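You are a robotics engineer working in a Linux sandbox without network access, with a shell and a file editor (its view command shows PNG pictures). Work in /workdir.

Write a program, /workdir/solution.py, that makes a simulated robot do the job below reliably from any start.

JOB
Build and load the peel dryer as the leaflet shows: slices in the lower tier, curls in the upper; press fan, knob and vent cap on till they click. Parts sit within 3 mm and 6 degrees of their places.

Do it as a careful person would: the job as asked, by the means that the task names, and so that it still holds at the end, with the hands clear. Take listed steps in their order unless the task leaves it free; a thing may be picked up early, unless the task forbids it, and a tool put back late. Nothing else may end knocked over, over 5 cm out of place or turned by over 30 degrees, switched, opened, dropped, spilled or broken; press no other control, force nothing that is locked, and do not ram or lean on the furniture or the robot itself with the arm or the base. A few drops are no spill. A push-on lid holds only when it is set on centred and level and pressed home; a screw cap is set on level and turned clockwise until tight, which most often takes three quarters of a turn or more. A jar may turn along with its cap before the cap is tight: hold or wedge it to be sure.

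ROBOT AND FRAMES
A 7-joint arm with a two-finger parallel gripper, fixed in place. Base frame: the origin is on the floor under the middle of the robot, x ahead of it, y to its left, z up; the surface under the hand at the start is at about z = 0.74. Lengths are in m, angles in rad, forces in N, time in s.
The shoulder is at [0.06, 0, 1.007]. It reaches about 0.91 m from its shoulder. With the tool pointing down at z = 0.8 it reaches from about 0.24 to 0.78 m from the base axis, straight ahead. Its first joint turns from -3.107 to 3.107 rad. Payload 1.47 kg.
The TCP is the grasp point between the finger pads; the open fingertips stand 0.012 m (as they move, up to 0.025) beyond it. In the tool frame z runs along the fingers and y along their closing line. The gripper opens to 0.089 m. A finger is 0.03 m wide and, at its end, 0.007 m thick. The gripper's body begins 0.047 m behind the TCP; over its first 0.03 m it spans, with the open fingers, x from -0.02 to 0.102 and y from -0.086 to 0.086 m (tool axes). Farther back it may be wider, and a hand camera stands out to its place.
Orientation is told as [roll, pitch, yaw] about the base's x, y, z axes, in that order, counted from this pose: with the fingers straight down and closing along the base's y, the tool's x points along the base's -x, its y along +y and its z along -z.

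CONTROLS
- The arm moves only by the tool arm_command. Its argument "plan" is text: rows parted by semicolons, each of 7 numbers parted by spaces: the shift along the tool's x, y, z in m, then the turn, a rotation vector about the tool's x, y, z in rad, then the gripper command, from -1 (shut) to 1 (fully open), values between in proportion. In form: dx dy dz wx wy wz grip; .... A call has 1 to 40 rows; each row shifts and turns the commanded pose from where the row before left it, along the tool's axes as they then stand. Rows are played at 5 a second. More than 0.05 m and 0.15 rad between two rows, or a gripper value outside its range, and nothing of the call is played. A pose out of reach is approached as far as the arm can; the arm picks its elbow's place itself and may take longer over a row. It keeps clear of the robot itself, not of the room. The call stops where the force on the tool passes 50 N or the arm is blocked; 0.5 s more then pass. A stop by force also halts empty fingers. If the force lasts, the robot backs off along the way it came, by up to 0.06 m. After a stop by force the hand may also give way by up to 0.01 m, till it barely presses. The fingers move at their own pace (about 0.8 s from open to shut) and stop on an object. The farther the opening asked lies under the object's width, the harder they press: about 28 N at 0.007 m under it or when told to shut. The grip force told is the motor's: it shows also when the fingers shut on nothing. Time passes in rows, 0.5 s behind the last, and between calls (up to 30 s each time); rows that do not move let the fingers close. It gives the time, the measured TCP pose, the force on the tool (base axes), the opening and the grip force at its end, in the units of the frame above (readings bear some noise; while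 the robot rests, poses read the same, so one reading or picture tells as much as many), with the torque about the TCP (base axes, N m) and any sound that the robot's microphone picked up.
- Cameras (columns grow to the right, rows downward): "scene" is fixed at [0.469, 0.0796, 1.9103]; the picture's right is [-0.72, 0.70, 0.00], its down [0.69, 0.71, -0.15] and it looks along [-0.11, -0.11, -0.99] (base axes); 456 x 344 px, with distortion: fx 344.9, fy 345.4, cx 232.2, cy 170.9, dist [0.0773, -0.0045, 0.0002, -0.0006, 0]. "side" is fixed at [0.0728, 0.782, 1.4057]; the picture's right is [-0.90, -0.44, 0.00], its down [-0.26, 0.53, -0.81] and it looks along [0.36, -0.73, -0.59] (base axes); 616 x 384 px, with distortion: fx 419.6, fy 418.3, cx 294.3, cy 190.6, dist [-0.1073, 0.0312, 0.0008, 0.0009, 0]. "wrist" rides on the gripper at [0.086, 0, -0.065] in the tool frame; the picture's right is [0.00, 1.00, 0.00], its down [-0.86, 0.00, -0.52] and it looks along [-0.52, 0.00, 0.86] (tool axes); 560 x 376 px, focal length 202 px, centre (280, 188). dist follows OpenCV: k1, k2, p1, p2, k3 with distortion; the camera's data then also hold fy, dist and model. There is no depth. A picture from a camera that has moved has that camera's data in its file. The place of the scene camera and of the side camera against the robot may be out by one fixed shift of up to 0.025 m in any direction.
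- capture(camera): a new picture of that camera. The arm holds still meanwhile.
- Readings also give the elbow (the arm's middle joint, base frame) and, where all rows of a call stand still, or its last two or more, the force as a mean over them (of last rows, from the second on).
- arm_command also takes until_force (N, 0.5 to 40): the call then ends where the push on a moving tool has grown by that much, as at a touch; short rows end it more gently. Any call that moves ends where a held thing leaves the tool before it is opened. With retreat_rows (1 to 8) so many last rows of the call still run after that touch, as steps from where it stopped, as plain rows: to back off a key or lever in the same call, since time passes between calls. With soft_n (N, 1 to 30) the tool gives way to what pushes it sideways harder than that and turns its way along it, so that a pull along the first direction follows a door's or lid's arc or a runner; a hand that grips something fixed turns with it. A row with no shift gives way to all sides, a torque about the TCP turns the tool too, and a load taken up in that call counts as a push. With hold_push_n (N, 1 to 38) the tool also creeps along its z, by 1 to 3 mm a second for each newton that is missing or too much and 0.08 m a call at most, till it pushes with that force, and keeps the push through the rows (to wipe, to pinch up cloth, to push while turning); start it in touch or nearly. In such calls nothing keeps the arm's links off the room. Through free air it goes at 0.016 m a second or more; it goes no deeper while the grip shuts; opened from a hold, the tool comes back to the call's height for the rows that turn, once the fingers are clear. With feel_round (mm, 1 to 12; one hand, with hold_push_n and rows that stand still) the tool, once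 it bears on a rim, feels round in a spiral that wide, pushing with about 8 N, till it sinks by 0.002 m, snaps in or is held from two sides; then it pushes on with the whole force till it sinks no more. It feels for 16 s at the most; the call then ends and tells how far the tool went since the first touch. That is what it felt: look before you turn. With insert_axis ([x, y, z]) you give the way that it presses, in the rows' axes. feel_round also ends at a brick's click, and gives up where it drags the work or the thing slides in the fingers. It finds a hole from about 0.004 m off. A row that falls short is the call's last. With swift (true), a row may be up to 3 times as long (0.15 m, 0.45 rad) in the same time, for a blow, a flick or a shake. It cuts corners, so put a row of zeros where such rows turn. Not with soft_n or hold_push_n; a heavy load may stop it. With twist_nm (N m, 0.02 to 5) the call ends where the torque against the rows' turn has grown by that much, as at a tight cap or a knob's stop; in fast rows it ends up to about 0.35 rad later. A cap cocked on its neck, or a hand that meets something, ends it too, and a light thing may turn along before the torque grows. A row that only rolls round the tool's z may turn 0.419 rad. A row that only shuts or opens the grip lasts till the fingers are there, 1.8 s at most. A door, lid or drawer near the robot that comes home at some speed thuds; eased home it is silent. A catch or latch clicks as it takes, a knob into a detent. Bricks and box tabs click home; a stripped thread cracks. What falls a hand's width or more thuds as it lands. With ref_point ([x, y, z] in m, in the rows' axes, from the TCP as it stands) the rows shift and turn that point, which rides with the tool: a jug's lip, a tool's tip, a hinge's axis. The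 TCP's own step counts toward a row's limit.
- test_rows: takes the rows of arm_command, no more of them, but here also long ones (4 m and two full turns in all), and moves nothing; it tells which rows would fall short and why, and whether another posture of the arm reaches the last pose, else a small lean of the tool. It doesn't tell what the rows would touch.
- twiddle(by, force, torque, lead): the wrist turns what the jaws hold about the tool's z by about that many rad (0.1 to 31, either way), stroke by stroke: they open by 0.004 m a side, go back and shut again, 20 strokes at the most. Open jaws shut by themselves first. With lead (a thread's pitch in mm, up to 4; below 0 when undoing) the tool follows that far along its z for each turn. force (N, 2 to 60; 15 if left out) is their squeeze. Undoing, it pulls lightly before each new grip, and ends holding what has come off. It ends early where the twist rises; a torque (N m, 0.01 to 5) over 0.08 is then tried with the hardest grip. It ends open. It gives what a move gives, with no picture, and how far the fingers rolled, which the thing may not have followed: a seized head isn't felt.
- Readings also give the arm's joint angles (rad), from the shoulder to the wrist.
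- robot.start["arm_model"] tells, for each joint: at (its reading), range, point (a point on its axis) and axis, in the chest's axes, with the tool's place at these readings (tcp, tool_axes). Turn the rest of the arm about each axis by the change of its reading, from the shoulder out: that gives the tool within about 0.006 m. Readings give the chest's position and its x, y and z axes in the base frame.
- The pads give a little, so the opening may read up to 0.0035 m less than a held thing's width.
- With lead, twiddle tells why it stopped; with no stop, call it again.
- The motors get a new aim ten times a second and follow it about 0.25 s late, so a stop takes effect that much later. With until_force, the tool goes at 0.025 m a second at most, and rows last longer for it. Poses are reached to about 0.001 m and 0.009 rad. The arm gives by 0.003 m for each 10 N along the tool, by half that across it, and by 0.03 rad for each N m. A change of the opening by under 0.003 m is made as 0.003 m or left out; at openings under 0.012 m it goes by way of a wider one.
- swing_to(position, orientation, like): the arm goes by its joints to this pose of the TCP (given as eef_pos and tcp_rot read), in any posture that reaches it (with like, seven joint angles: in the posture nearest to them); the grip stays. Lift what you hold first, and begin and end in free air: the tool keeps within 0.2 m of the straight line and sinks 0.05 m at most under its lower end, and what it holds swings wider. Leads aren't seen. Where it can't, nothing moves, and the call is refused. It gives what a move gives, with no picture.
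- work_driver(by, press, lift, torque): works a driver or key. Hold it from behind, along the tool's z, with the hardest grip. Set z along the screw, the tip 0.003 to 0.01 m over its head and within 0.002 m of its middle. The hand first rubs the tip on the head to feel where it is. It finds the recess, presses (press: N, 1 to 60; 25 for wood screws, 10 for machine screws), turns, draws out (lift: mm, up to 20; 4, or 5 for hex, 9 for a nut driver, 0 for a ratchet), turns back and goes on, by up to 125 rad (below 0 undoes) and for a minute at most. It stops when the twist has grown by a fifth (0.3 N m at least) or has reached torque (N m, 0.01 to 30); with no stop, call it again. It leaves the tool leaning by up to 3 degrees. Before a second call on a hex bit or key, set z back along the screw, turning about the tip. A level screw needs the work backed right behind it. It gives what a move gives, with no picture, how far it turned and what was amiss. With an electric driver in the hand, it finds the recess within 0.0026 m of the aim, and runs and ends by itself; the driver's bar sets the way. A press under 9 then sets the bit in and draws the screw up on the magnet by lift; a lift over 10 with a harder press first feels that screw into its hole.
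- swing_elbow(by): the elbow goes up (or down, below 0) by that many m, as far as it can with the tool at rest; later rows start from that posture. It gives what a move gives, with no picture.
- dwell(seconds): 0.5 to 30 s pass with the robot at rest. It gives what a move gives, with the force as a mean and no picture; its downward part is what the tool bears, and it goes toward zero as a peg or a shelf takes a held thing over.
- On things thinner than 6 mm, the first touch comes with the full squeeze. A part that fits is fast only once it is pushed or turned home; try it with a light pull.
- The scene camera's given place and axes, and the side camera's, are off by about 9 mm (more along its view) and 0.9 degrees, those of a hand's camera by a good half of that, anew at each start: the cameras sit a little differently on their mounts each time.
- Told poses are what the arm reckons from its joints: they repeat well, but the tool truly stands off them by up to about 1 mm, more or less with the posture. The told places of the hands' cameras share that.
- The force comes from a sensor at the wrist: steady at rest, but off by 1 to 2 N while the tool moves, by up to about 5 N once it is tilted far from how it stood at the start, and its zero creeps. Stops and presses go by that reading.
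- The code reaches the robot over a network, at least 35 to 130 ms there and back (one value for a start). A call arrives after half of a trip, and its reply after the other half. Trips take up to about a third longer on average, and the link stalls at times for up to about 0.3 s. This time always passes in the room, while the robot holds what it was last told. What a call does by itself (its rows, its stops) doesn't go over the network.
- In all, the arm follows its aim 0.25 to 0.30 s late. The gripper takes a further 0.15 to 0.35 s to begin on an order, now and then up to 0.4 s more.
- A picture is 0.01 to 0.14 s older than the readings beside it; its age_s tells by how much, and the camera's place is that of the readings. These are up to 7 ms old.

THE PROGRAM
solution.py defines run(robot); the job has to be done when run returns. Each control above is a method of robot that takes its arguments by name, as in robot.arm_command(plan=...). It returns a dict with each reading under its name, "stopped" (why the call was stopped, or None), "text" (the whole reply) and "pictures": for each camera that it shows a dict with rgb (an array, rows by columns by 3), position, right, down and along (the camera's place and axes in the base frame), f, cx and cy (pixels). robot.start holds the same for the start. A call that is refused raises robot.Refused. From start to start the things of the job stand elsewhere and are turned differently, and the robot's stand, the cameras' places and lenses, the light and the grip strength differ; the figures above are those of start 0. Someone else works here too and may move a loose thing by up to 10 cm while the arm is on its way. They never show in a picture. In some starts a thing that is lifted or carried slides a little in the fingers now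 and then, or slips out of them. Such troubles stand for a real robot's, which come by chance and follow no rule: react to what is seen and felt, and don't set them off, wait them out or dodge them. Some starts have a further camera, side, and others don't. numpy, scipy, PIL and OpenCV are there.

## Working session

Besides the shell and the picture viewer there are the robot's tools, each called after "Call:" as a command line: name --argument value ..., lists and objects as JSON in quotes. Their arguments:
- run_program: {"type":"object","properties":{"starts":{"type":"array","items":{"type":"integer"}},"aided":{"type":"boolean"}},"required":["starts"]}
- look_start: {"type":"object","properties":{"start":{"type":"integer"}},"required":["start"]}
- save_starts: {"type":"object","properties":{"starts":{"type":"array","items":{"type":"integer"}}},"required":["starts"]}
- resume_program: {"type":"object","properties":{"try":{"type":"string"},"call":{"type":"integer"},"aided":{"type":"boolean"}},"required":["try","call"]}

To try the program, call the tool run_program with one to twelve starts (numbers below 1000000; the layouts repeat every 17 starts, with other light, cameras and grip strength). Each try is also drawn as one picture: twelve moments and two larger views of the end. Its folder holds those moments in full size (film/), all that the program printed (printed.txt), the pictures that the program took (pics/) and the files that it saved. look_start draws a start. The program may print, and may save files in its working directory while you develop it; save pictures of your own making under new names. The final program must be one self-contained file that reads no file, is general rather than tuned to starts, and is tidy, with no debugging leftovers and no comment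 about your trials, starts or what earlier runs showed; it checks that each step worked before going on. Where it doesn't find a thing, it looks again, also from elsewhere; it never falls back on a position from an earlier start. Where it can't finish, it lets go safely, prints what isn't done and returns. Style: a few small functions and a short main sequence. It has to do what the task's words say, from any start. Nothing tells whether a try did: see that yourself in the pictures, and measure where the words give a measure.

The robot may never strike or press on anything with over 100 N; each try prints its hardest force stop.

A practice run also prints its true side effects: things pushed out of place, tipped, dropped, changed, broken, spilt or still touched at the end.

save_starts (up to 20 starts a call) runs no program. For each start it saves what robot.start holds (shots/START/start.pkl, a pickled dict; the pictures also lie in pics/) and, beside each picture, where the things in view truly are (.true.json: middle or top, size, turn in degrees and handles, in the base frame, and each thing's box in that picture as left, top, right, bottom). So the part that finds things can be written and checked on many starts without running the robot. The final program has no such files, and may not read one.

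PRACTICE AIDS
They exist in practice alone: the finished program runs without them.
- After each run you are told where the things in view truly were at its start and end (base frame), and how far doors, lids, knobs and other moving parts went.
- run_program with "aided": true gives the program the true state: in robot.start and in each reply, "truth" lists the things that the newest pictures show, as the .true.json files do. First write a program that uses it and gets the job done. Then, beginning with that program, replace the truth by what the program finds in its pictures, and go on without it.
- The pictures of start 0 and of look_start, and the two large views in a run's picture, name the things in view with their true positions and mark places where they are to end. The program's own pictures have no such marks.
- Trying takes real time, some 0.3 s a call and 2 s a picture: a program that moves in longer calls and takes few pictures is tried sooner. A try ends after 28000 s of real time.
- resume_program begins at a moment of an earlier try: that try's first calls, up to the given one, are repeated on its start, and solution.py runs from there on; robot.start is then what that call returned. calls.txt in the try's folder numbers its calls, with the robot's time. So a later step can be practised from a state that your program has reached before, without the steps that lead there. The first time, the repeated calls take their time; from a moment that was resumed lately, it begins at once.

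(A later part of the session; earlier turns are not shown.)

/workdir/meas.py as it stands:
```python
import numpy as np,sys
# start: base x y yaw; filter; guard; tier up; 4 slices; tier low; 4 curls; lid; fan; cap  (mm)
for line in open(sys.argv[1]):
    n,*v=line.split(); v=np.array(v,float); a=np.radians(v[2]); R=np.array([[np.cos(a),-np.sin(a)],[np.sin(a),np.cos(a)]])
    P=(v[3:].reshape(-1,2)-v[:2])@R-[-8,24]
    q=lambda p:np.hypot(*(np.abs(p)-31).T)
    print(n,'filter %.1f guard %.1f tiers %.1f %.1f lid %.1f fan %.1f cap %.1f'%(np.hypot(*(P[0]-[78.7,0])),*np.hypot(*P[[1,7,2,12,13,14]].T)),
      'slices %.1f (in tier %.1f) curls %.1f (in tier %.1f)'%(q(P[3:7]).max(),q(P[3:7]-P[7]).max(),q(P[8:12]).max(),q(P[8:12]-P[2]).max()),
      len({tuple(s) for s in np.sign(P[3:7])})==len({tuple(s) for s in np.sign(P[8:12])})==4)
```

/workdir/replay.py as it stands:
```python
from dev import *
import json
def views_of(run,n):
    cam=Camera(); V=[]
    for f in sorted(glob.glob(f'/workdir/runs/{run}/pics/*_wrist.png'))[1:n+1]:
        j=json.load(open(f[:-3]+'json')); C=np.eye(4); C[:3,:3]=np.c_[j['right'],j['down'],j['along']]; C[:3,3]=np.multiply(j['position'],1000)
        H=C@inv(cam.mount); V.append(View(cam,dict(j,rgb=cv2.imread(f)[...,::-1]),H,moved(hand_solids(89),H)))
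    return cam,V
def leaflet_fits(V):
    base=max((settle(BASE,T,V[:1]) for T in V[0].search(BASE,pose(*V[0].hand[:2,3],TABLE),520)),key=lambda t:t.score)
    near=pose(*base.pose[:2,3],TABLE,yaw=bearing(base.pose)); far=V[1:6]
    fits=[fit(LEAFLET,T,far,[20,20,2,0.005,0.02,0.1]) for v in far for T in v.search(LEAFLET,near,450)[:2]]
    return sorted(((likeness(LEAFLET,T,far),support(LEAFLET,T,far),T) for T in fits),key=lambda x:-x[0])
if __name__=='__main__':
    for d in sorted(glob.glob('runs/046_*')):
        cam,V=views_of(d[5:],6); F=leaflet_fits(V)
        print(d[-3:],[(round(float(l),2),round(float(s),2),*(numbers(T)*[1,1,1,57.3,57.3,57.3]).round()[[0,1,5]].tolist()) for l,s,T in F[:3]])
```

Call:
run_program --starts '[243,244,245,246,247,248,249,250,251,252,253,254]'

```text
start 243: the program ran to its end; ended at 920 s after 564 calls; force stops 0; side effects: none; picture: runs/082_start243/film.png
truly, at the start (base frame, m): peel dryer base middle [0.372, 0.326, 0.776], turned -44.0 degrees; air filter middle [0.742, 0.132, 0.775], turned -45.0 degrees; fan guard middle [0.175, 0.373, 0.756], turned -148.0 degrees; drying tier middle [0.066, 0.514, 0.768], turned -44.0 degrees; mandarin slice middle [0.424, 0.161, 0.759], turned -45.0 degrees; mandarin slice middle [0.48, 0.104, 0.759], turned -45.0 degrees; mandarin slice middle [0.537, 0.047, 0.759], turned -45.0 degrees; mandarin slice middle [0.593, -0.009, 0.759], turned -45.0 degrees; drying tier middle [0.307, 0.516, 0.768], turned -44.0 degrees; peel curl middle [0.394, 0.07, 0.755], turned 24.0 degrees; peel curl middle [0.532, 0.166, 0.759], turned 82.0 degrees; peel curl middle [0.601, 0.094, 0.759], turned 128.0 degrees; peel curl middle [0.694, 0.083, 0.759], turned -168.0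 degrees; dryer lid middle [0.234, 0.688, 0.759], turned 155.0 degrees; fan middle [0.818, 0.288, 0.75], turned -123.0 degrees; vent cap middle [0.716, 0.282, 0.75], turned -117.0 degrees
truly, at the end (base frame, m): peel dryer base middle [0.372, 0.326, 0.776], turned -44.0 degrees; air filter middle [0.44, 0.295, 0.773], turned -44.0 degrees; fan guard middle [0.175, 0.373, 0.756], turned -148.0 degrees; drying tier middle [0.066, 0.514, 0.768], turned -44.0 degrees; mandarin slice middle [0.424, 0.161, 0.759], turned -45.0 degrees; mandarin slice middle [0.48, 0.104, 0.759], turned -45.0 degrees; mandarin slice middle [0.537, 0.047, 0.759], turned -45.0 degrees; mandarin slice middle [0.593, -0.009, 0.759], turned -45.0 degrees; drying tier middle [0.307, 0.516, 0.768], turned -44.0 degrees; peel curl middle [0.394, 0.07, 0.755], turned 24.0 degrees; peel curl middle [0.532, 0.166, 0.759], turned 82.0 degrees; peel curl middle [0.601, 0.094, 0.759], turned 128.0 degrees; peel curl middle [0.694, 0.083, 0.759], turned -168.0 degrees; dryer lid middle [0.234, 0.688, 0.759], turned 155.0 degrees; fan middle [0.834, 0.385, 0.75], turned -121.0 degrees; vent cap middle [0.716, 0.282, 0.75], turned -117.0 degrees
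Trying again: the fan is not where it seemed.
Trying again: no fan was found that can be gripped.
Trying again: no fan was found that can be gripped.
Trying again: no fan was found that can be gripped.
Trying again: no fan was found that can be gripped.
Trying again: no fan was found that can be gripped.
Trying again: no fan was found that can be gripped.
Trying again: no fan was found that can be gripped.
Trying again: no fan was found that can be gripped.
Trying again: no fan was found that can be gripped.
Trying again: no fan was found that can be gripped.
Trying again: no fan was found that can be gripped.
Stopped: the fan could not be fitted. Not done: fan, guard, tier, slice, tier, curl, lid, cap.

start 244: the program ran to its end; ended at 1409 s after 783 calls; force stops 0; side effects: none; picture: runs/082_start244/film.png
truly, at the start (base frame, m): peel dryer base middle [0.485, -0.035, 0.776], turned -90.0 degrees; air filter middle [0.555, -0.427, 0.775], turned -89.0 degrees; fan guard middle [0.367, 0.151, 0.756], turned 80.0 degrees; drying tier middle [0.346, 0.331, 0.768], turned -87.0 degrees; mandarin slice middle [0.348, -0.185, 0.759], turned -89.0 degrees; mandarin slice middle [0.348, -0.265, 0.759], turned -89.0 degrees; mandarin slice middle [0.349, -0.345, 0.759], turned -89.0 degrees; mandarin slice middle [0.35, -0.425, 0.759], turned -89.0 degrees; drying tier middle [0.526, 0.171, 0.768], turned -87.0 degrees; peel curl middle [0.418, -0.175, 0.759], turned -58.0 degrees; peel curl middle [0.468, -0.281, 0.759], turned 159.0 degrees; peel curl middle [0.474, -0.35, 0.759], turned -104.0 degrees; peel curl middle [0.47, -0.455, 0.759], turned 115.0 degrees; dryer lid middle [0.511, 0.369, 0.759], turned 173.0 degrees; fan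 middle [0.665, -0.347, 0.75], turned -110.0 degrees; vent cap middle [0.546, -0.184, 0.758], turned 21.0 degrees
truly, at the end (base frame, m): peel dryer base middle [0.485, -0.035, 0.776], turned -90.0 degrees; air filter middle [0.509, -0.105, 0.773], turned -90.0 degrees; fan guard middle [0.508, -0.027, 0.796], turned 90.0 degrees; drying tier middle [0.509, -0.027, 0.86], turned 180.0 degrees; mandarin slice middle [0.478, 0.004, 0.816], turned -165.0 degrees; mandarin slice middle [0.539, -0.058, 0.816], turned -90.0 degrees; mandarin slice middle [0.478, -0.058, 0.816], turned 101.0 degrees; mandarin slice middle [0.54, 0.004, 0.816], turned 15.0 degrees; drying tier middle [0.509, -0.027, 0.826], turned -90.0 degrees; peel curl middle [0.476, -0.058, 0.857], turned 142.0 degrees; peel curl middle [0.539, -0.058, 0.857], turned 144.0 degrees; peel curl middle [0.54, 0.004, 0.857], turned -13.0 degrees; peel curl middle [0.477, 0.006, 0.857], turned 131.0 degrees; dryer lid middle [0.508, -0.026, 0.885], turned 90.0 degrees; fan middle [0.509, -0.026, 0.775], turned -126.0 degrees; vent cap middle [0.508, -0.026, 0.897], turned 82.0 degrees
Trying again: the fingers missed the slice.
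Trying again: the fingers missed the curl.
The dryer is built and loaded.

start 245: the program ran to its end; ended at 1090 s after 628 calls; force stops 0; side effects: none; picture: runs/082_start245/film.png
truly, at the start (base frame, m): peel dryer base middle [0.428, 0.373, 0.776], turned -40.0 degrees; air filter middle [0.749, 0.122, 0.775], turned -42.0 degrees; fan guard middle [0.172, 0.368, 0.756], turned 130.0 degrees; drying tier middle [0.075, 0.567, 0.768], turned 159.0 degrees; mandarin slice middle [0.429, 0.136, 0.759], turned -42.0 degrees; mandarin slice middle [0.489, 0.082, 0.759], turned -42.0 degrees; mandarin slice middle [0.548, 0.028, 0.759], turned -42.0 degrees; mandarin slice middle [0.607, -0.026, 0.759], turned -42.0 degrees; drying tier middle [0.304, 0.517, 0.768], turned -46.0 degrees; peel curl middle [0.515, 0.24, 0.759], turned -77.0 degrees; peel curl middle [0.588, 0.095, 0.759], turned 7.0 degrees; peel curl middle [0.556, -0.076, 0.759], turned 66.0 degrees; peel curl middle [0.38, 0.098, 0.759], turned -54.0 degrees; dryer lid middle [0.217, 0.735, 0.757], turned 108.0 degrees; fan middle [0.571, 0.288, 0.758], turned -42.0 degrees; vent cap middle [0.709, 0.288, 0.75], turned 103.0 degrees
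truly, at the end (base frame, m): peel dryer base middle [0.428, 0.373, 0.776], turned -40.0 degrees; air filter middle [0.497, 0.346, 0.774], turned -40.0 degrees; fan guard middle [0.437, 0.396, 0.796], turned 139.0 degrees; drying tier middle [0.437, 0.397, 0.86], turned 139.0 degrees; mandarin slice middle [0.482, 0.401, 0.816], turned -68.0 degrees; mandarin slice middle [0.433, 0.441, 0.816], turned 38.0 degrees; mandarin slice middle [0.393, 0.394, 0.816], turned -23.0 degrees; mandarin slice middle [0.44, 0.352, 0.816], turned 53.0 degrees; drying tier middle [0.437, 0.397, 0.826], turned -40.0 degrees; peel curl middle [0.392, 0.393, 0.857], turned -88.0 degrees; peel curl middle [0.434, 0.441, 0.857], turned 87.0 degrees; peel curl middle [0.44, 0.353, 0.857], turned 175.0 degrees; peel curl middle [0.481, 0.401, 0.857], turned -64.0 degrees; dryer lid middle [0.437, 0.396, 0.885], turned 49.0 degrees; fan middle [0.437, 0.396, 0.775], turned -68.0 degrees; vent cap middle [0.437, 0.396, 0.897], turned -178.0 degrees
The dryer is built and loaded.

start 246: the program ran to its end; ended at 1494 s after 825 calls; force stops 0; side effects: none; picture: runs/082_start246/film.png
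truly, at the start (base frame, m): peel dryer base middle [0.531, 0.344, 0.776], turned -36.0 degrees; air filter middle [0.883, 0.132, 0.775], turned -45.0 degrees; fan guard middle [0.278, 0.452, 0.756], turned -35.0 degrees; drying tier middle [0.168, 0.581, 0.768], turned -44.0 degrees; mandarin slice middle [0.565, 0.161, 0.759], turned -45.0 degrees; mandarin slice middle [0.622, 0.104, 0.759], turned -45.0 degrees; mandarin slice middle [0.678, 0.047, 0.759], turned -45.0 degrees; mandarin slice middle [0.735, -0.009, 0.759], turned -45.0 degrees; drying tier middle [0.45, 0.523, 0.768], turned -45.0 degrees; peel curl middle [0.64, 0.235, 0.759], turned -45.0 degrees; peel curl middle [0.672, 0.157, 0.759], turned -54.0 degrees; peel curl middle [0.642, -0.014, 0.759], turned 37.0 degrees; peel curl middle [0.733, 0.188, 0.759], turned -81.0 degrees; dryer lid middle [0.312, 0.668, 0.759], turned 127.0 degrees; fan middle [0.703, 0.288, 0.758], turned 168.0 degrees; vent cap middle [0.796, 0.25, 0.758], turned -4.0 degrees
truly, at the end (base frame, m): peel dryer base middle [0.53, 0.344, 0.776], turned -36.0 degrees; air filter middle [0.601, 0.322, 0.773], turned -36.0 degrees; fan guard middle [0.538, 0.368, 0.796], turned -36.0 degrees; drying tier middle [0.539, 0.369, 0.86], turned -37.0 degrees; mandarin slice middle [0.582, 0.374, 0.816], turned -50.0 degrees; mandarin slice middle [0.494, 0.361, 0.816], turned -81.0 degrees; mandarin slice middle [0.531, 0.411, 0.816], turned 23.0 degrees; mandarin slice middle [0.544, 0.324, 0.816], turned 54.0 degrees; drying tier middle [0.538, 0.368, 0.826], turned -36.0 degrees; peel curl middle [0.496, 0.361, 0.857], turned -52.0 degrees; peel curl middle [0.583, 0.375, 0.857], turned -60.0 degrees; peel curl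 middle [0.544, 0.326, 0.857], turned 137.0 degrees; peel curl middle [0.533, 0.412, 0.857], turned 3.0 degrees; dryer lid middle [0.538, 0.369, 0.885], turned 144.0 degrees; fan middle [0.538, 0.368, 0.775], turned 149.0 degrees; vent cap middle [0.538, 0.369, 0.897], turned 21.0 degrees
Trying again: the filter has to be set down and gripped anew.
Trying again: the filter has to be set down and gripped anew.
Trying again: the filter has to be set down and gripped anew.
Trying again: the tier is not where it seemed.
The dryer is built and loaded.

start 247: the program ran to its end; ended at 1273 s after 718 calls; force stops 0; side effects: none; picture: runs/082_start247/film.png
truly, at the start (base frame, m): peel dryer base middle [0.525, 0.06, 0.776], turned -90.0 degrees; air filter middle [0.57, -0.325, 0.775], turned -89.0 degrees; fan guard middle [0.374, 0.257, 0.756], turned -90.0 degrees; drying tier middle [0.349, 0.478, 0.768], turned -45.0 degrees; mandarin slice middle [0.362, -0.082, 0.759], turned -89.0 degrees; mandarin slice middle [0.363, -0.162, 0.759], turned -89.0 degrees; mandarin slice middle [0.364, -0.242, 0.759], turned -89.0 degrees; mandarin slice middle [0.365, -0.322, 0.759], turned -89.0 degrees; drying tier middle [0.522, 0.248, 0.768], turned -90.0 degrees; peel curl middle [0.286, -0.083, 0.757], turned -97.0 degrees; peel curl middle [0.467, -0.121, 0.759], turned 3.0 degrees; peel curl middle [0.475, -0.182, 0.759], turned -144.0 degrees; peel curl middle [0.297, -0.183, 0.759], turned -5.0 degrees; dryer lid middle [0.576, 0.453, 0.759], turned 136.0 degrees; fan middle [0.596, -0.103, 0.758], turned 2.0 degrees; vent cap middle [0.59, -0.172, 0.758], turned 4.0 degrees
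truly, at the end (base frame, m): peel dryer base middle [0.525, 0.06, 0.776], turned -90.0 degrees; air filter middle [0.549, -0.01, 0.773], turned -90.0 degrees; fan guard middle [0.549, 0.068, 0.796], turned -90.0 degrees; drying tier middle [0.55, 0.067, 0.86], turned -90.0 degrees; mandarin slice middle [0.519, 0.037, 0.816], turned 31.0 degrees; mandarin slice middle [0.581, 0.098, 0.816], turned -45.0 degrees; mandarin slice middle [0.581, 0.035, 0.816], turned -90.0 degrees; mandarin slice middle [0.519, 0.099, 0.816], turned -90.0 degrees; drying tier middle [0.55, 0.067, 0.826], turned -90.0 degrees; peel curl middle [0.581, 0.098, 0.857], turned -25.0 degrees; peel curl middle [0.521, 0.099, 0.857], turned 63.0 degrees; peel curl middle [0.519, 0.034, 0.857], turned -70.0 degrees; peel curl middle [0.582, 0.037, 0.857], turned 70.0 degrees; dryer lid middle [0.549, 0.068, 0.885], turned 90.0 degrees; fan middle [0.549, 0.068, 0.775], turned 51.0 degrees; vent cap middle [0.549, 0.068, 0.897], turned 4.0 degrees
Trying again: the fingers missed the curl.
The dryer is built and loaded.

start 248: the program ran to its end; ended at 1090 s after 624 calls; force stops 0; side effects: none; picture: runs/082_start248/film.png
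truly, at the start (base frame, m): peel dryer base middle [0.487, -0.045, 0.776], turned -89.0 degrees; air filter middle [0.568, -0.431, 0.775], turned -90.0 degrees; fan guard middle [0.33, 0.136, 0.756], turned 85.0 degrees; drying tier middle [0.367, 0.357, 0.768], turned 107.0 degrees; mandarin slice middle [0.363, -0.186, 0.759], turned -90.0 degrees; mandarin slice middle [0.363, -0.266, 0.759], turned -90.0 degrees; mandarin slice middle [0.363, -0.346, 0.759], turned -90.0 degrees; mandarin slice middle [0.363, -0.426, 0.759], turned -90.0 degrees; drying tier middle [0.538, 0.151, 0.768], turned -90.0 degrees; peel curl middle [0.438, -0.424, 0.759], turned 9.0 degrees; peel curl middle [0.487, -0.24, 0.759], turned 33.0 degrees; peel curl middle [0.468, -0.345, 0.759], turned 50.0 degrees; peel curl middle [0.283, -0.252, 0.756], turned -51.0 degrees; dryer lid middle [0.549, 0.328, 0.759], turned 5.0 degrees; fan middle [0.731, -0.344, 0.75], turned 178.0 degrees; vent cap middle [0.587, -0.247, 0.758], turned -93.0 degrees
truly, at the end (base frame, m): peel dryer base middle [0.487, -0.045, 0.776], turned -89.0 degrees; air filter middle [0.512, -0.115, 0.773], turned -89.0 degrees; fan guard middle [0.511, -0.037, 0.796], turned -179.0 degrees; drying tier middle [0.511, -0.038, 0.86], turned 90.0 degrees; mandarin slice middle [0.542, -0.068, 0.816], turned -104.0 degrees; mandarin slice middle [0.478, -0.007, 0.816], turned -76.0 degrees; mandarin slice middle [0.54, -0.005, 0.816], turned 1.0 degrees; mandarin slice middle [0.48, -0.069, 0.816], turned -14.0 degrees; drying tier middle [0.51, -0.037, 0.826], turned -89.0 degrees; peel curl middle [0.54, -0.007, 0.857], turned 98.0 degrees; peel curl middle [0.542, -0.068, 0.857], turned 19.0 degrees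; peel curl middle [0.479, -0.007, 0.857], turned 50.0 degrees; peel curl middle [0.48, -0.069, 0.857], turned 18.0 degrees; dryer lid middle [0.511, -0.038, 0.885], turned 0.0 degrees; vent cap middle [0.511, -0.038, 0.897], turned -64.0 degrees; timer knob middle [0.414, -0.077, 0.775], turned 179.0 degrees
The dryer is built and loaded.

start 249: the program ran to its end; ended at 1229 s after 654 calls; force stops 0; side effects: none; picture: runs/082_start249/film.png
truly, at the start (base frame, m): peel dryer base middle [0.428, -0.028, 0.776], turned -88.0 degrees; air filter middle [0.518, -0.431, 0.775], turned -90.0 degrees; fan guard middle [0.32, 0.172, 0.756], turned -88.0 degrees; drying tier middle [0.315, 0.342, 0.768], turned -88.0 degrees; mandarin slice middle [0.313, -0.186, 0.759], turned -90.0 degrees; mandarin slice middle [0.313, -0.266, 0.759], turned -90.0 degrees; mandarin slice middle [0.313, -0.346, 0.759], turned -90.0 degrees; mandarin slice middle [0.313, -0.426, 0.759], turned -90.0 degrees; drying tier middle [0.49, 0.177, 0.768], turned -88.0 degrees; peel curl middle [0.423, -0.154, 0.759], turned -139.0 degrees; peel curl middle [0.234, -0.246, 0.757], turned 21.0 degrees; peel curl middle [0.418, -0.345, 0.759], turned 50.0 degrees; peel curl middle [0.443, -0.423, 0.759], turned -158.0 degrees; dryer lid middle [0.517, 0.373, 0.759], turned 150.0 degrees; fan middle [0.533, -0.197, 0.758], turned -9.0 degrees; vent cap middle [0.682, -0.294, 0.75], turned 178.0 degrees
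truly, at the end (base frame, m): peel dryer base middle [0.428, -0.028, 0.776], turned -88.0 degrees; air filter middle [0.454, -0.097, 0.773], turned -88.0 degrees; fan guard middle [0.452, -0.02, 0.796], turned 2.0 degrees; drying tier middle [0.451, -0.019, 0.86], turned -178.0 degrees; mandarin slice middle [0.483, -0.049, 0.816], turned -43.0 degrees; mandarin slice middle [0.418, 0.011, 0.816], turned -74.0 degrees; mandarin slice middle [0.481, 0.012, 0.816], turned 17.0 degrees; mandarin slice middle [0.421, -0.052, 0.816], turned 14.0 degrees; drying tier middle [0.451, -0.02, 0.826], turned -88.0 degrees; peel curl middle [0.419, 0.011, 0.857], turned -93.0 degrees; peel curl middle [0.483, -0.048, 0.857], turned -20.0 degrees; peel curl middle [0.481, 0.013, 0.857], turned 138.0 degrees; peel curl middle [0.422, -0.051, 0.857], turned -97.0 degrees; dryer lid middle [0.452, -0.018, 0.885], turned 92.0 degrees; vent cap middle [0.452, -0.018, 0.897], turned -149.0 degrees; timer knob middle [0.356, -0.061, 0.775], turned -99.0 degrees
The dryer is built and loaded.

start 250: the program ran to its end; ended at 1250 s after 718 calls; force stops 0; side effects: none; picture: runs/082_start250/film.png
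truly, at the start (base frame, m): peel dryer base middle [0.466, -0.092, 0.776], turned -89.0 degrees; air filter middle [0.568, -0.481, 0.775], turned -90.0 degrees; fan guard middle [0.364, 0.085, 0.756], turned -87.0 degrees; drying tier middle [0.341, 0.259, 0.768], turned 27.0 degrees; mandarin slice middle [0.363, -0.236, 0.759], turned -90.0 degrees; mandarin slice middle [0.363, -0.316, 0.759], turned -90.0 degrees; mandarin slice middle [0.363, -0.396, 0.759], turned -90.0 degrees; mandarin slice middle [0.363, -0.476, 0.759], turned -90.0 degrees; drying tier middle [0.533, 0.094, 0.768], turned -87.0 degrees; peel curl middle [0.284, -0.475, 0.757], turned 14.0 degrees; peel curl middle [0.293, -0.346, 0.759], turned 39.0 degrees; peel curl middle [0.468, -0.395, 0.759], turned 50.0 degrees; peel curl middle [0.455, -0.472, 0.759], turned -3.0 degrees; dryer lid middle [0.537, 0.285, 0.759], turned 171.0 degrees; fan middle [0.542, -0.239, 0.758], turned -107.0 degrees; vent cap middle [0.694, -0.358, 0.75], turned 172.0 degrees
truly, at the end (base frame, m): peel dryer base middle [0.466, -0.092, 0.776], turned -89.0 degrees; air filter middle [0.49, -0.161, 0.773], turned -89.0 degrees; fan guard middle [0.489, -0.083, 0.796], turned -179.0 degrees; drying tier middle [0.491, -0.084, 0.86], turned 1.0 degrees; mandarin slice middle [0.46, -0.115, 0.816], turned 1.0 degrees; mandarin slice middle [0.522, -0.115, 0.816], turned -75.0 degrees; mandarin slice middle [0.521, -0.053, 0.816], turned -75.0 degrees; mandarin slice middle [0.458, -0.054, 0.816], turned -75.0 degrees; drying tier middle [0.491, -0.084, 0.826], turned -89.0 degrees; peel curl middle [0.459, -0.115, 0.857], turned 115.0 degrees; peel curl middle [0.459, -0.054, 0.857], turned 55.0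 degrees; peel curl middle [0.522, -0.114, 0.857], turned 51.0 degrees; peel curl middle [0.522, -0.053, 0.857], turned 88.0 degrees; dryer lid middle [0.491, -0.084, 0.885], turned -180.0 degrees; fan middle [0.49, -0.083, 0.775], turned -121.0 degrees; vent cap middle [0.491, -0.084, 0.897], turned -157.0 degrees
Trying again: the fingers missed the slice.
Trying again: the fingers missed the slice.
Trying again: the fingers missed the slice.
The dryer is built and loaded.

start 251: the program ran to its end; ended at 1167 s after 663 calls; force stops 0; side effects: none; picture: runs/082_start251/film.png
truly, at the start (base frame, m): peel dryer base middle [0.474, 0.353, 0.776], turned -45.0 degrees; air filter middle [0.812, 0.132, 0.775], turned -45.0 degrees; fan guard middle [0.257, 0.4, 0.756], turned -41.0 degrees; drying tier middle [0.129, 0.513, 0.768], turned -41.0 degrees; mandarin slice middle [0.494, 0.161, 0.759], turned -45.0 degrees; mandarin slice middle [0.551, 0.104, 0.759], turned -45.0 degrees; mandarin slice middle [0.607, 0.047, 0.759], turned -45.0 degrees; mandarin slice middle [0.664, -0.009, 0.759], turned -45.0 degrees; drying tier middle [0.369, 0.528, 0.768], turned -41.0 degrees; peel curl middle [0.561, 0.206, 0.759], turned -117.0 degrees; peel curl middle [0.625, 0.178, 0.759], turned 25.0 degrees; peel curl middle [0.491, 0.047, 0.756], turned -103.0 degrees; peel curl middle [0.75, 0.052, 0.759], turned 76.0 degrees; dryer lid middle [0.227, 0.683, 0.759], turned 74.0 degrees; fan middle [0.643, 0.306, 0.758], turned -45.0 degrees; vent cap middle [0.69, 0.212, 0.758], turned 14.0 degrees
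truly, at the end (base frame, m): peel dryer base middle [0.474, 0.353, 0.776], turned -45.0 degrees; air filter middle [0.54, 0.321, 0.773], turned -45.0 degrees; fan guard middle [0.486, 0.377, 0.796], turned -45.0 degrees; drying tier middle [0.485, 0.377, 0.86], turned -45.0 degrees; mandarin slice middle [0.528, 0.375, 0.816], turned -59.0 degrees; mandarin slice middle [0.486, 0.42, 0.816], turned 31.0 degrees; mandarin slice middle [0.441, 0.375, 0.816], turned -31.0 degrees; mandarin slice middle [0.486, 0.333, 0.816], turned 42.0 degrees; drying tier middle [0.485, 0.376, 0.826], turned -45.0 degrees; peel curl middle [0.529, 0.377, 0.857], turned -132.0 degrees; peel curl middle [0.441, 0.376, 0.857], turned 11.0 degrees; peel curl middle [0.486, 0.333, 0.857], turned -31.0 degrees; peel curl middle [0.484, 0.421, 0.857], turned 166.0 degrees; dryer lid middle [0.485, 0.375, 0.885], turned 45.0 degrees; fan middle [0.485, 0.376, 0.775], turned -90.0 degrees; vent cap middle [0.485, 0.375, 0.897], turned 43.0 degrees
The dryer is built and loaded.

start 252: the program ran to its end; ended at 1338 s after 730 calls; force stops 0; side effects: none; picture: runs/082_start252/film.png
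truly, at the start (base frame, m): peel dryer base middle [0.394, 0.419, 0.776], turned -49.0 degrees; air filter middle [0.742, 0.203, 0.775], turned -45.0 degrees; fan guard middle [0.189, 0.473, 0.756], turned -45.0 degrees; drying tier middle [0.052, 0.64, 0.768], turned 84.0 degrees; mandarin slice middle [0.424, 0.231, 0.759], turned -45.0 degrees; mandarin slice middle [0.48, 0.175, 0.759], turned -45.0 degrees; mandarin slice middle [0.537, 0.118, 0.759], turned -45.0 degrees; mandarin slice middle [0.593, 0.062, 0.759], turned -45.0 degrees; drying tier middle [0.309, 0.593, 0.768], turned -45.0 degrees; peel curl middle [0.478, 0.302, 0.759], turned -160.0 degrees; peel curl middle [0.533, 0.225, 0.759], turned 47.0 degrees; peel curl middle [0.584, 0.188, 0.759], turned 154.0 degrees; peel curl middle [0.557, -0.019, 0.755], turned -56.0 degrees; dryer lid middle [0.2, 0.782, 0.757], turned -128.0 degrees; fan middle [0.697, 0.245, 0.758], turned -131.0 degrees; vent cap middle [0.607, 0.262, 0.758], turned -78.0 degrees
truly, at the end (base frame, m): peel dryer base middle [0.394, 0.419, 0.776], turned -49.0 degrees; air filter middle [0.458, 0.383, 0.773], turned -49.0 degrees; fan guard middle [0.406, 0.44, 0.796], turned -49.0 degrees; drying tier middle [0.407, 0.441, 0.86], turned 41.0 degrees; mandarin slice middle [0.41, 0.484, 0.816], turned 10.0 degrees; mandarin slice middle [0.403, 0.396, 0.816], turned -4.0 degrees; mandarin slice middle [0.45, 0.439, 0.816], turned -63.0 degrees; mandarin slice middle [0.363, 0.444, 0.816], turned -49.0 degrees; drying tier middle [0.407, 0.441, 0.826], turned -49.0 degrees; peel curl middle [0.404, 0.398, 0.857], turned -58.0 degrees; peel curl middle [0.41, 0.485, 0.857], turned 119.0 degrees; peel curl middle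 [0.449, 0.438, 0.857], turned 135.0 degrees; peel curl middle [0.362, 0.444, 0.857], turned -54.0 degrees; dryer lid middle [0.406, 0.442, 0.885], turned 41.0 degrees; fan middle [0.406, 0.441, 0.775], turned -59.0 degrees; vent cap middle [0.406, 0.442, 0.897], turned -68.0 degrees
Trying again: the part slipped out of the fingers.
Trying again: the knob has to be set down and gripped anew.
Trying again: the knob has to be set down and gripped anew.
The dryer is built and loaded.

start 253: the program ran to its end; ended at 1150 s after 651 calls; force stops 0; side effects: none; picture: runs/082_start253/film.png
truly, at the start (base frame, m): peel dryer base middle [0.513, -0.091, 0.776], turned -91.0 degrees; air filter middle [0.56, -0.491, 0.775], turned -91.0 degrees; fan guard middle [0.343, 0.108, 0.756], turned -121.0 degrees; drying tier middle [0.396, 0.339, 0.768], turned -153.0 degrees; mandarin slice middle [0.359, -0.243, 0.759], turned -91.0 degrees; mandarin slice middle [0.358, -0.323, 0.759], turned -91.0 degrees; mandarin slice middle [0.357, -0.403, 0.759], turned -91.0 degrees; mandarin slice middle [0.355, -0.483, 0.759], turned -91.0 degrees; drying tier middle [0.543, 0.116, 0.768], turned -90.0 degrees; peel curl middle [0.494, -0.295, 0.759], turned 36.0 degrees; peel curl middle [0.291, -0.424, 0.759], turned -115.0 degrees; peel curl middle [0.284, -0.327, 0.757], turned 89.0 degrees; peel curl middle [0.293, -0.226, 0.759], turned 174.0 degrees; dryer lid middle [0.602, 0.293, 0.759], turned -19.0 degrees; fan middle [0.567, -0.248, 0.758], turned -91.0 degrees; vent cap middle [0.719, -0.391, 0.75], turned -121.0 degrees
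truly, at the end (base frame, m): peel dryer base middle [0.513, -0.091, 0.776], turned -91.0 degrees; air filter middle [0.536, -0.161, 0.773], turned -91.0 degrees; fan guard middle [0.537, -0.083, 0.796], turned 89.0 degrees; drying tier middle [0.537, -0.084, 0.86], turned 179.0 degrees; mandarin slice middle [0.567, -0.114, 0.816], turned -93.0 degrees; mandarin slice middle [0.505, -0.051, 0.816], turned -62.0 degrees; mandarin slice middle [0.569, -0.053, 0.816], turned 57.0 degrees; mandarin slice middle [0.504, -0.114, 0.816], turned 12.0 degrees; drying tier middle [0.537, -0.083, 0.826], turned -91.0 degrees; peel curl middle [0.568, -0.115, 0.857], turned 20.0 degrees; peel curl middle [0.506, -0.115, 0.857], turned -11.0 degrees; peel curl middle [0.506, -0.053, 0.857], turned -122.0 degrees; peel curl middle [0.568, -0.053, 0.857], turned -63.0 degrees; dryer lid middle [0.536, -0.083, 0.885], turned -91.0 degrees; fan middle [0.537, -0.083, 0.775], turned -105.0 degrees; vent cap middle [0.536, -0.083, 0.897], turned 57.0 degrees
The dryer is built and loaded.

start 254: the program ran to its end; ended at 1160 s after 648 calls; force stops 0; side effects: none; picture: runs/082_start254/film.png
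truly, at the start (base frame, m): peel dryer base middle [0.474, -0.082, 0.776], turned -95.0 degrees; air filter middle [0.568, -0.481, 0.775], turned -90.0 degrees; fan guard middle [0.347, 0.135, 0.756], turned 92.0 degrees; drying tier middle [0.379, 0.296, 0.768], turned -96.0 degrees; mandarin slice middle [0.363, -0.236, 0.759], turned -90.0 degrees; mandarin slice middle [0.363, -0.316, 0.759], turned -90.0 degrees; mandarin slice middle [0.363, -0.396, 0.759], turned -90.0 degrees; mandarin slice middle [0.363, -0.476, 0.759], turned -90.0 degrees; drying tier middle [0.538, 0.101, 0.768], turned -90.0 degrees; peel curl middle [0.441, -0.384, 0.759], turned 180.0 degrees; peel curl middle [0.501, -0.302, 0.759], turned -134.0 degrees; peel curl middle [0.287, -0.204, 0.756], turned 133.0 degrees; peel curl middle [0.452, -0.493, 0.759], turned 75.0 degrees; dryer lid middle [0.596, 0.3, 0.758], turned -170.0 degrees; fan middle [0.591, -0.31, 0.758], turned -76.0 degrees; vent cap middle [0.734, -0.451, 0.75], turned 175.0 degrees
truly, at the end (base frame, m): peel dryer base middle [0.473, -0.082, 0.776], turned -95.0 degrees; air filter middle [0.491, -0.154, 0.773], turned -95.0 degrees; fan guard middle [0.498, -0.075, 0.796], turned -5.0 degrees; drying tier middle [0.498, -0.076, 0.86], turned 174.0 degrees; mandarin slice middle [0.524, -0.111, 0.816], turned -95.0 degrees; mandarin slice middle [0.469, -0.042, 0.816], turned -81.0 degrees; mandarin slice middle [0.531, -0.049, 0.816], turned 9.0 degrees; mandarin slice middle [0.463, -0.104, 0.816], turned 9.0 degrees; drying tier middle [0.497, -0.076, 0.826], turned -96.0 degrees; peel curl middle [0.468, -0.042, 0.857], turned 174.0 degrees; peel curl middle [0.526, -0.111, 0.857], turned -154.0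 degrees; peel curl middle [0.462, -0.103, 0.857], turned 45.0 degrees; peel curl middle [0.532, -0.048, 0.857], turned 159.0 degrees; dryer lid middle [0.498, -0.076, 0.885], turned 174.0 degrees; fan middle [0.498, -0.076, 0.775], turned -97.0 degrees; vent cap middle [0.498, -0.076, 0.897], turned 36.0 degrees
The dryer is built and loaded.
```

```bash
cd /workdir
cat > m082.txt <<'E'
244 485 -35 -90 509 -105 508 -27 509 -27 478 4 539 -58 478 -58 540 4 509 -27 476 -58 539 -58 540 4 477 6 508 -26 509 -26 508 -26
245 428 373 -40 497 346 437 396 437 397 482 401 433 441 393 394 440 352 437 397 392 393 434 441 440 353 481 401 437 396 437 396 437 396
246 530 344 -36 601 322 538 368 539 369 582 374 494 361 531 411 544 324 538 368 496 361 583 375 544 326 533 412 538 369 538 368 538 369
247 525 60 -90 549 -10 549 68 550 67 519 37 581 98 581 35 519 99 550 67 581 98 521 99 519 34 582 37 549 68 549 68 549 68
248 487 -45 -89 512 -115 511 -37 511 -38 542 -68 478 -7 540 -5 480 -69 510 -37 540 -7 542 -68 479 -7 480 -69 511 -38 511 -37 511 -38
249 428 -28 -88 454 -97 452 -20 451 -19 483 -49 418 11 481 12 421 -52 451 -20 419 11 483 -48 481 13 422 -51 452 -18 452 -20 452 -18
250 466 -92 -89 490 -161 489 -83 491 -84 460 -115 522 -115 521 -53 458 -54 491 -84 459 -115 459 -54 522 -114 522 -53 491 -84 490 -83 491 -84
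251 474 353 -45 540 321 486 377 485 377 528 375 486 420 441 375 486 333 485 376 529 377 441 376 486 333 484 421 485 375 485 376 485 375
252 394 419 -49 458 383 406 440 407 441 410 484 403 396 450 439 363 444 407 441 404 398 410 485 449 438 362 444 406 442 406 441 406 442
253 513 -91 -91 536 -161 537 -83 537 -84 567 -114 505 -51 569 -53 504 -114 537 -83 568 -115 506 -115 506 -53 568 -53 536 -83 537 -83 536 -83
254 473 -82 -95 491 -154 498 -75 498 -76 524 -111 469 -42 531 -49 463 -104 497 -76 468 -42 526 -111 462 -103 532 -48 498 -76 498 -76 498 -76
E
echo "(248, 249: the fan was not listed; its column repeats the guard's)"; python meas.py m082.txt; (nohup python leaf.py 082 > leaf082.txt 2>&1 &); awk '{printf "%s:%s:%s ", $1,$2,substr($4,1,3)}' runs/082_start243/calls.txt | cut -c1200-4500; cat wr.py
```

```text
(248, 249: the fan was not listed; its column repeats the guard's)
244 filter 0.7 guard 1.0 tiers 0.0 0.0 lid 1.4 fan 1.0 cap 1.4 slices 1.0 (in tier 1.0) curls 2.2 (in tier 2.2) True
245 filter 0.6 guard 0.6 tiers 0.6 0.6 lid 0.6 fan 0.6 cap 0.6 slices 1.4 (in tier 1.6) curls 1.7 (in tier 1.3) True
246 filter 0.3 guard 0.4 tiers 0.4 1.6 lid 1.0 fan 0.4 cap 1.0 slices 1.4 (in tier 1.1) curls 2.3 (in tier 1.9) True
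247 filter 0.7 guard 0.0 tiers 1.4 1.4 lid 0.0 fan 0.0 cap 0.0 slices 2.2 (in tier 1.0) curls 3.2 (in tier 2.2) True
248 filter 0.4 guard 0.4 tiers 1.0 1.4 lid 1.4 fan 0.4 cap 1.4 slices 1.6 (in tier 0.7) curls 2.4 (in tier 1.5) True
249 filter 0.9 guard 0.9 tiers 1.1 0.7 lid 1.2 fan 0.9 cap 1.2 slices 1.7 (in tier 1.4) curls 1.3 (in tier 0.9) True
250 filter 1.8 guard 1.0 tiers 1.2 1.2 lid 1.2 fan 0.6 cap 1.2 slices 1.2 (in tier 1.5) curls 1.9 (in tier 1.6) True
251 filter 1.4 guard 1.5 tiers 0.5 1.4 lid 0.7 fan 0.5 cap 0.7 slices 1.4 (in tier 1.3) curls 2.0 (in tier 1.0) True
252 filter 1.7 guard 1.2 tiers 0.3 0.3 lid 1.5 fan 0.9 cap 1.5 slices 1.4 (in tier 1.6) curls 1.6 (in tier 1.7) True
253 filter 1.1 guard 0.4 tiers 0.4 0.6 lid 1.2 fan 0.4 cap 1.2 slices 1.9 (in tier 1.6) curls 1.3 (in tier 0.8) True
254 filter 0.6 guard 1.2 tiers 0.6 0.4 lid 0.4 fan 0.4 cap 0.4 slices 2.2 (in tier 1.8) curls 2.4 (in tier 2.7) True
m 98:183.0:swi 99:184.1:dwe 100:184.2:cap 101:185.4:swi 102:188.9:arm 103:191.3:arm 104:192.6:arm 105:198.7:arm 106:199.9:swi 107:201.0:dwe 108:201.1:cap 109:203.9:arm 110:205.0:dwe 111:205.1:cap 112:207.1:arm 113:210.2:arm 114:212.7:arm 115:214.5:arm 116:215.4:arm 117:217.0:arm 118:218.9:arm 119:220.3:arm 120:222.2:arm 121:223.2:swi 122:226.2:arm 123:230.2:arm 124:231.2:arm 125:232.3:arm 126:233.4:arm 127:234.4:arm 128:235.5:arm 129:236.5:arm 130:237.8:arm 131:239.9:arm 132:242.9:arm 133:245.0:arm 134:249.9:swi 135:251.0:dwe 136:251.1:cap 137:253.7:arm 138:255.7:swi 139:256.8:dwe 140:256.9:cap 141:258.3:swi 142:259.4:dwe 143:259.6:cap 144:262.8:swi 145:263.9:dwe 146:264.0:cap 147:267.2:swi 148:268.4:dwe 149:268.5:cap 150:271.1:arm 151:273.0:arm 152:274.6:arm 153:277.8:swi 154:278.9:dwe 155:279.0:cap 156:280.4:swi 157:281.6:dwe 158:281.7:cap 159:285.2:swi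 160:286.3:dwe 161:286.4:cap 162:288.3:swi 163:289.4:dwe 164:289.5:cap 165:291.1:swi 166:292.2:dwe 167:292.3:cap 168:294.5:swi 169:295.6:dwe 170:295.7:cap 171:298.3:swi 172:299.4:dwe 173:299.5:cap 174:306.0:swi 175:307.1:dwe 176:307.2:cap 177:310.4:swi 178:311.5:dwe 179:311.6:cap 180:314.9:swi 181:316.0:dwe 182:316.1:cap 183:322.5:arm 184:324.4:arm 185:325.9:arm 186:329.1:swi 187:330.2:dwe 188:330.3:cap 189:331.6:swi 190:332.7:dwe 191:332.8:cap 192:335.6:swi 193:336.7:dwe 194:336.8:cap 195:339.5:swi 196:340.6:dwe 197:340.7:cap 198:342.2:swi 199:343.3:dwe 200:343.4:cap 201:345.0:swi 202:346.1:dwe 203:346.2:cap 204:348.2:swi 205:349.3:dwe 206:349.4:cap 207:355.8:swi 208:356.9:dwe 209:357.0:cap 210:360.3:swi 211:361.4:dwe 212:361.5:cap 213:364.7:swi 214:365.8:dwe 215:365.9:cap 216:372.5:arm 217:374.3:arm 218:375.8:arm 219:379.0:swi 220:380.1:dwe 221:380.2:cap 222:381.5:swi 223:382.6:dwe 224:382.7:cap 225:384.7:swi 226:385.8:dwe 227:385.9:cap 228:387.7:swi 229:388.9:dwe 230:389.0:cap 231:390.4:swi 232:391.5:dwe 233:391.6:cap 234:393.8:swi 235:394.9:dwe 236:395.0:cap 237:397.6:swi 238:398.8:dwe 239:398.9:cap 240:405.6:swi 241:406.7:dwe 242:406.8:cap 243:410.0:swi 244:411.1:dwe 245:411.2:cap 246:414.5:swi 247:415.6:dwe 248:415.7:cap 249:422.0:swi 250:427.5:swi 251:429.3:swi 252:430.4:dwe 253:430.6:cap 254:433.6:arm 255:435.3:arm 256:436.7:arm 257:439.9:swi 258:441.0:dwe 259:441.1:cap 260:442.4:swi 261:443.5:dwe 262:443.6:cap 263:445.8:swi 264:446.9:dwe 265:447.0:cap 266:448.9:swi 267:450.0:dwe 268:450.1:cap 269:452.3:swi 270:453.4:dwe 271:453.6:cap 272:454.9:swi 273:456.1:dwe 274:456.2:cap 275:458.8:swi 276:459.9:dwe 277:460.0:cap 278:466.9:swi 279:468.0:dwe 280:468.1:cap 281:471.3:swi 282:472.4:dwe 283:472.5:cap 284:475.8:swi 285:476.9:dwe 286:477.0:cap 287:483.6:arm 288:485.4:arm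 289:486.9:arm 290:490.1:swi 291:491.2:dwe 292:491.3:cap 293:492.6:swi 294:493.7:dwe 295:493.8:cap 296:495.9:swi 297:497.0:dwe 298:497.1:cap 299:498.9:swi 300:500.1:dwe 301:500.2:cap 302:502.4:swi 303:503.5:dwe 304:503.6:cap 305:505.1:swi 306:506.2:dwe 307:506.3:cap 308:508.9:swi 309:510.0:dwe 310:510.1:cap 311:517.1:swi 312:518.2:dwe 313:518.3:cap 314:521.5:swi 315:522.6:dwe 316:522.8:cap 317:526.0:swi 318:527.1:dwe 319:527.2:cap 320:533.6:swi 321:539.1:swi 322:541.0:swi 323:542.1:dwe 324:542.2:cap 325:544.4:arm 326:546.8:arm 327:548.3:arm 328:551.5:swi 329:552.6:dwe 330:552.7:cap 331:554.0:swi 332:555.1:dwe 333:555.2:c
"""usage: wr.py RUN t0 t1 [scale] [cols] -> o.png with the wrist pictures between these times"""
import glob,cv2,numpy as np,json,sys
d='runs/'+sys.argv[1]; t0,t1=map(float,sys.argv[2:4]); s=float(sys.argv[4]) if len(sys.argv)>4 else .5; n=int(sys.argv[5]) if len(sys.argv)>5 else 5
caps=[l.split() for l in open(d+'/calls.txt') if 'capture' in l]
fs=sorted(glob.glob(d+'/pics/*_wrist.png'),key=lambda f:int(f.split('/')[-1].split('_')[0]))[1:]
ims=[]
for k,(c,f) in enumerate(zip(caps,fs)):
    if t0<float(c[1])<t1:
        im=cv2.resize(cv2.imread(f),None,fx=s,fy=s,interpolation=cv2.INTER_AREA); cv2.putText(im,f'p{k} c{c[0]} {c[1]}',(5,16),0,.5,(0,255,255),2); ims.append(im)
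while len(ims)%n: ims.append(ims[0]*0)
cv2.imwrite('o.png',np.vstack([np.hstack(ims[i:i+n]) for i in range(0,len(ims),n)])); print(len(ims))
```

View /workdir/runs/082_start243/film.png

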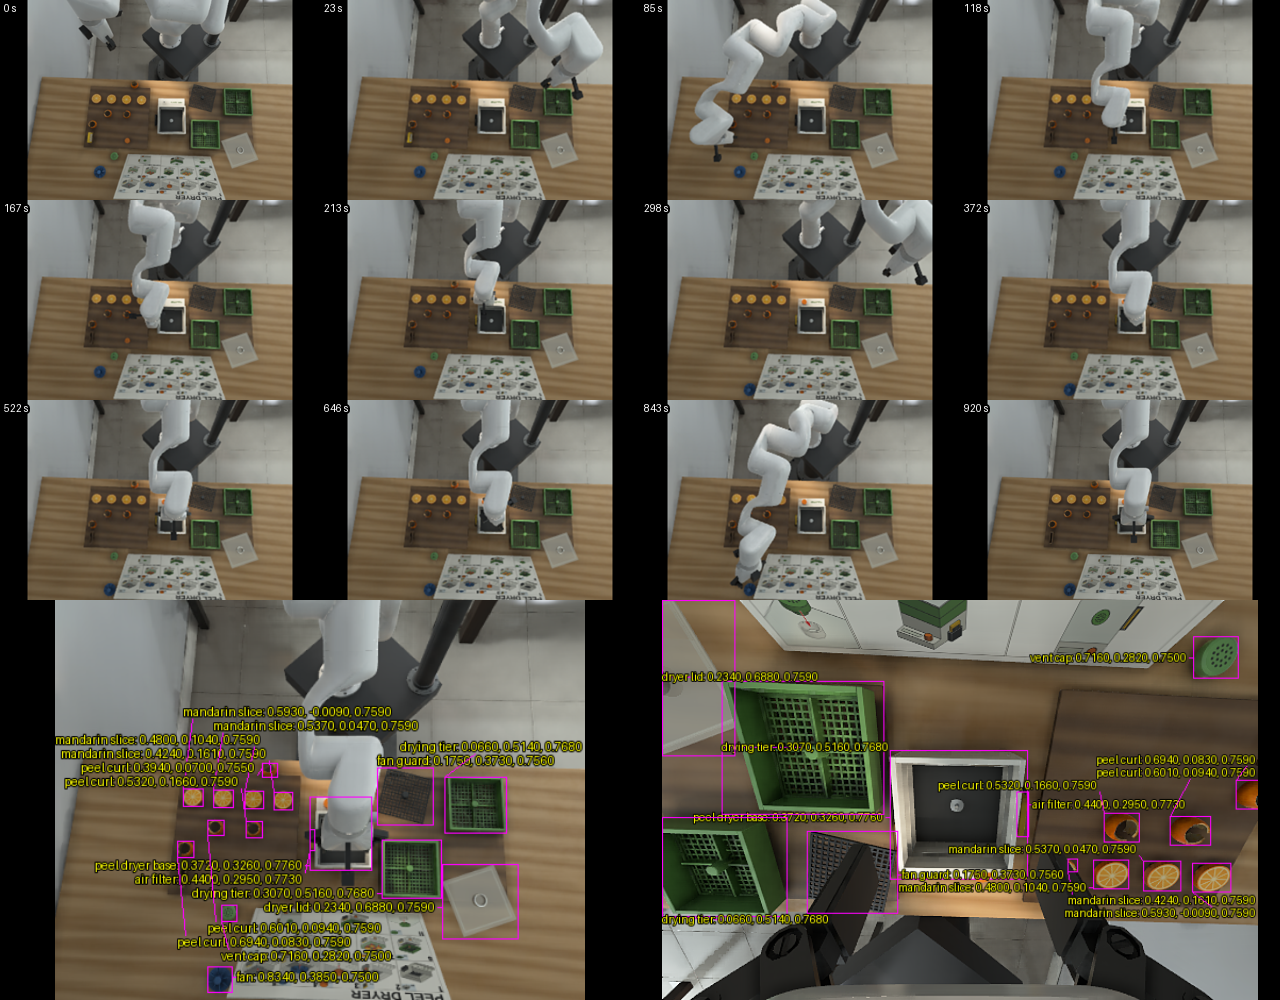

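Call:
save_starts --starts '[243,247,248,249]'

```text
shots/243: start.pkl, pics/000_scene.true.json, pics/000_wrist.true.json, pics/000_side.true.json
shots/247: start.pkl, pics/000_scene.true.json, pics/000_wrist.true.json, pics/000_side.true.json
shots/248: start.pkl, pics/000_scene.true.json, pics/000_wrist.true.json, pics/000_side.true.json
shots/249: start.pkl, pics/000_scene.true.json, pics/000_wrist.true.json, pics/000_side.true.json
```

```bash
cd /workdir && cat unaided.py; echo -----; cat resume3.py; echo ----; cat x3.py; cat build.sh; cat leaf082.txt
```

```text
"""views and calibration from the saved pictures of a run without log"""
from dev import *
import json
class Run:
    def __init__(s,run):
        s.fs=sorted(glob.glob(f'/workdir/runs/{run}/pics/*_wrist.png'),key=lambda f:int(f.split('/')[-1].split('_')[0]))[1:]; s.cam=Camera()
        s.calls=[l.split() for l in open(f'/workdir/runs/{run}/calls.txt') if 'capture' in l]
        V=[s.view(k,89) for k in range(10)]
        base=max((settle(BASE,T,V[:1]) for T in V[0].search(BASE,pose(*V[0].hand[:2,3],TABLE),520)),key=lambda t:t.score)
        x,y,_,_,_,yaw=numbers(base.pose); s.base=calibrate(s.cam,V[6:10]+V[:1]+V[1:6:2],pose(x,y,TABLE,yaw=yaw)); s.far=V[1:6]
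    def hand(s,k):
        j=json.load(open(s.fs[k][:-3]+'json')); C=np.eye(4); C[:3,:3]=np.c_[j['right'],j['down'],j['along']]; C[:3,3]=np.multiply(j['position'],1000)
        U,_,W=np.linalg.svd(C[:3,:3]); C[:3,:3]=U@W
        return j,C@inv(Camera().mount)
    def view(s,k,opening=60):
        j,H=s.hand(k); return View(s.cam,dict(j,rgb=cv2.imread(s.fs[k])[...,::-1]),H,moved(hand_solids(opening),H))
-----
"""usage: resume3.py RUN nsteps script.py -> solution.py with the bench rebuilt from an unaided run's first pictures, nsteps done; runs main(bench)"""
import sys,base64,subprocess,re
from unaided import *
r=Run(sys.argv[1]); n=int(sys.argv[1].split('start')[1])
b=Bench.__new__(Bench); b.base,b.camera=r.base,r.cam; b.built=[Thing(BASE,np.eye(4))]; b.loose=[]; b.find_leaflet(r.far); b.refresh([v.behind(b.leaflet) for v in r.far],400)
spots = [pose(*(p.pose + q.pose)[:2, 3] / 2, TABLE) for p, q in combinations_with_replacement(b.loose, 2)]
spots = [spot for spot in spots if all(apart(spot, thing.pose) > 50 for thing in b.loose if thing.kind is SLICE)]
S=dict(start={k:v for k,v in pickle.load(open(f'/workdir/shots/{n}/start.pkl','rb')).items() if k!='pictures'},base=r.base,mount=r.cam.mount,white=r.cam.white,
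       leaflet=b.leaflet,loose=[(t.kind.name,t.pose,t.score) for t in b.loose],spots=spots,holder=[s for t in b.loose if t.kind is FILTER for s in moved(HOLDER,t.pose)])
subprocess.run('sh build.sh',shell=True)
open('solution.py','a').write(f'''
import base64
S=pickle.loads(base64.b64decode({base64.b64encode(pickle.dumps(S))!r}))
KINDS={{k.name:k for k in [*GRIPS,BASE]}}
class Proxy:
    def __init__(s,r): s.r=r; s.start={{**S['start'],**r.start,**r.dwell(seconds=0.5)}}
    def __getattr__(s,n): return getattr(s.r,n)
    def capture(s, **k):
        r = s.r.capture(**k); TRUE['last'] = r.get('truth'); return r
def run(robot):
    b=Bench(Proxy(robot)); TRUE['robot']=robot; done=STEPS[:{sys.argv[2]}]
    b.camera.mount,b.camera.white,b.base,b.footing,b.leaflet,b.holder,b.spots=S['mount'],S['white'],S['base'],S['base'],S['leaflet'],S['holder'],S['spots']
    b.built=[Thing(BASE,np.eye(4))]+[Thing(st.kind,seat) for st in done for seat in st.seats]
    b.loose=[Thing(KINDS[k],T,s) for k,T,s in S['loose'] if sum(t.kind is KINDS[k] for t in b.built)<KINDS[k].count]
    b.arm.asked=b.arm.opening
    try: main(b)
    except Exception: print(traceback.format_exc()[-900:])
    finally: pickle.dump(LOG, open('log.pkl', 'wb'))
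'''+open(sys.argv[3]).read())
----
def main(b):
    step=STEPS[0]; b.loose=[t for t in b.loose if t.kind is not FILTER]
    inspect(b, step, 1.4, step.entry)
    carry_out(b, STEPS[0])
    b.look_from(b.arm.within_reach(b.base @ pose(78,0,50) @ pose(yaw=yaw,pitch=0.5) @ pose(z=110) for yaw in (pi,2.5,-2.5,2,-2)))
cd /workdir; cat src/[a-z]_*.py > solution.py; [ "$1" = final ] || cat debug.py >> solution.py; [ "$1" = drops ] && cat drops.py >> solution.py; [ "$1" = fdrop ] && cat drops.py fdrop.py >> solution.py; python -c "import ast;ast.parse(open('solution.py').read())"
```

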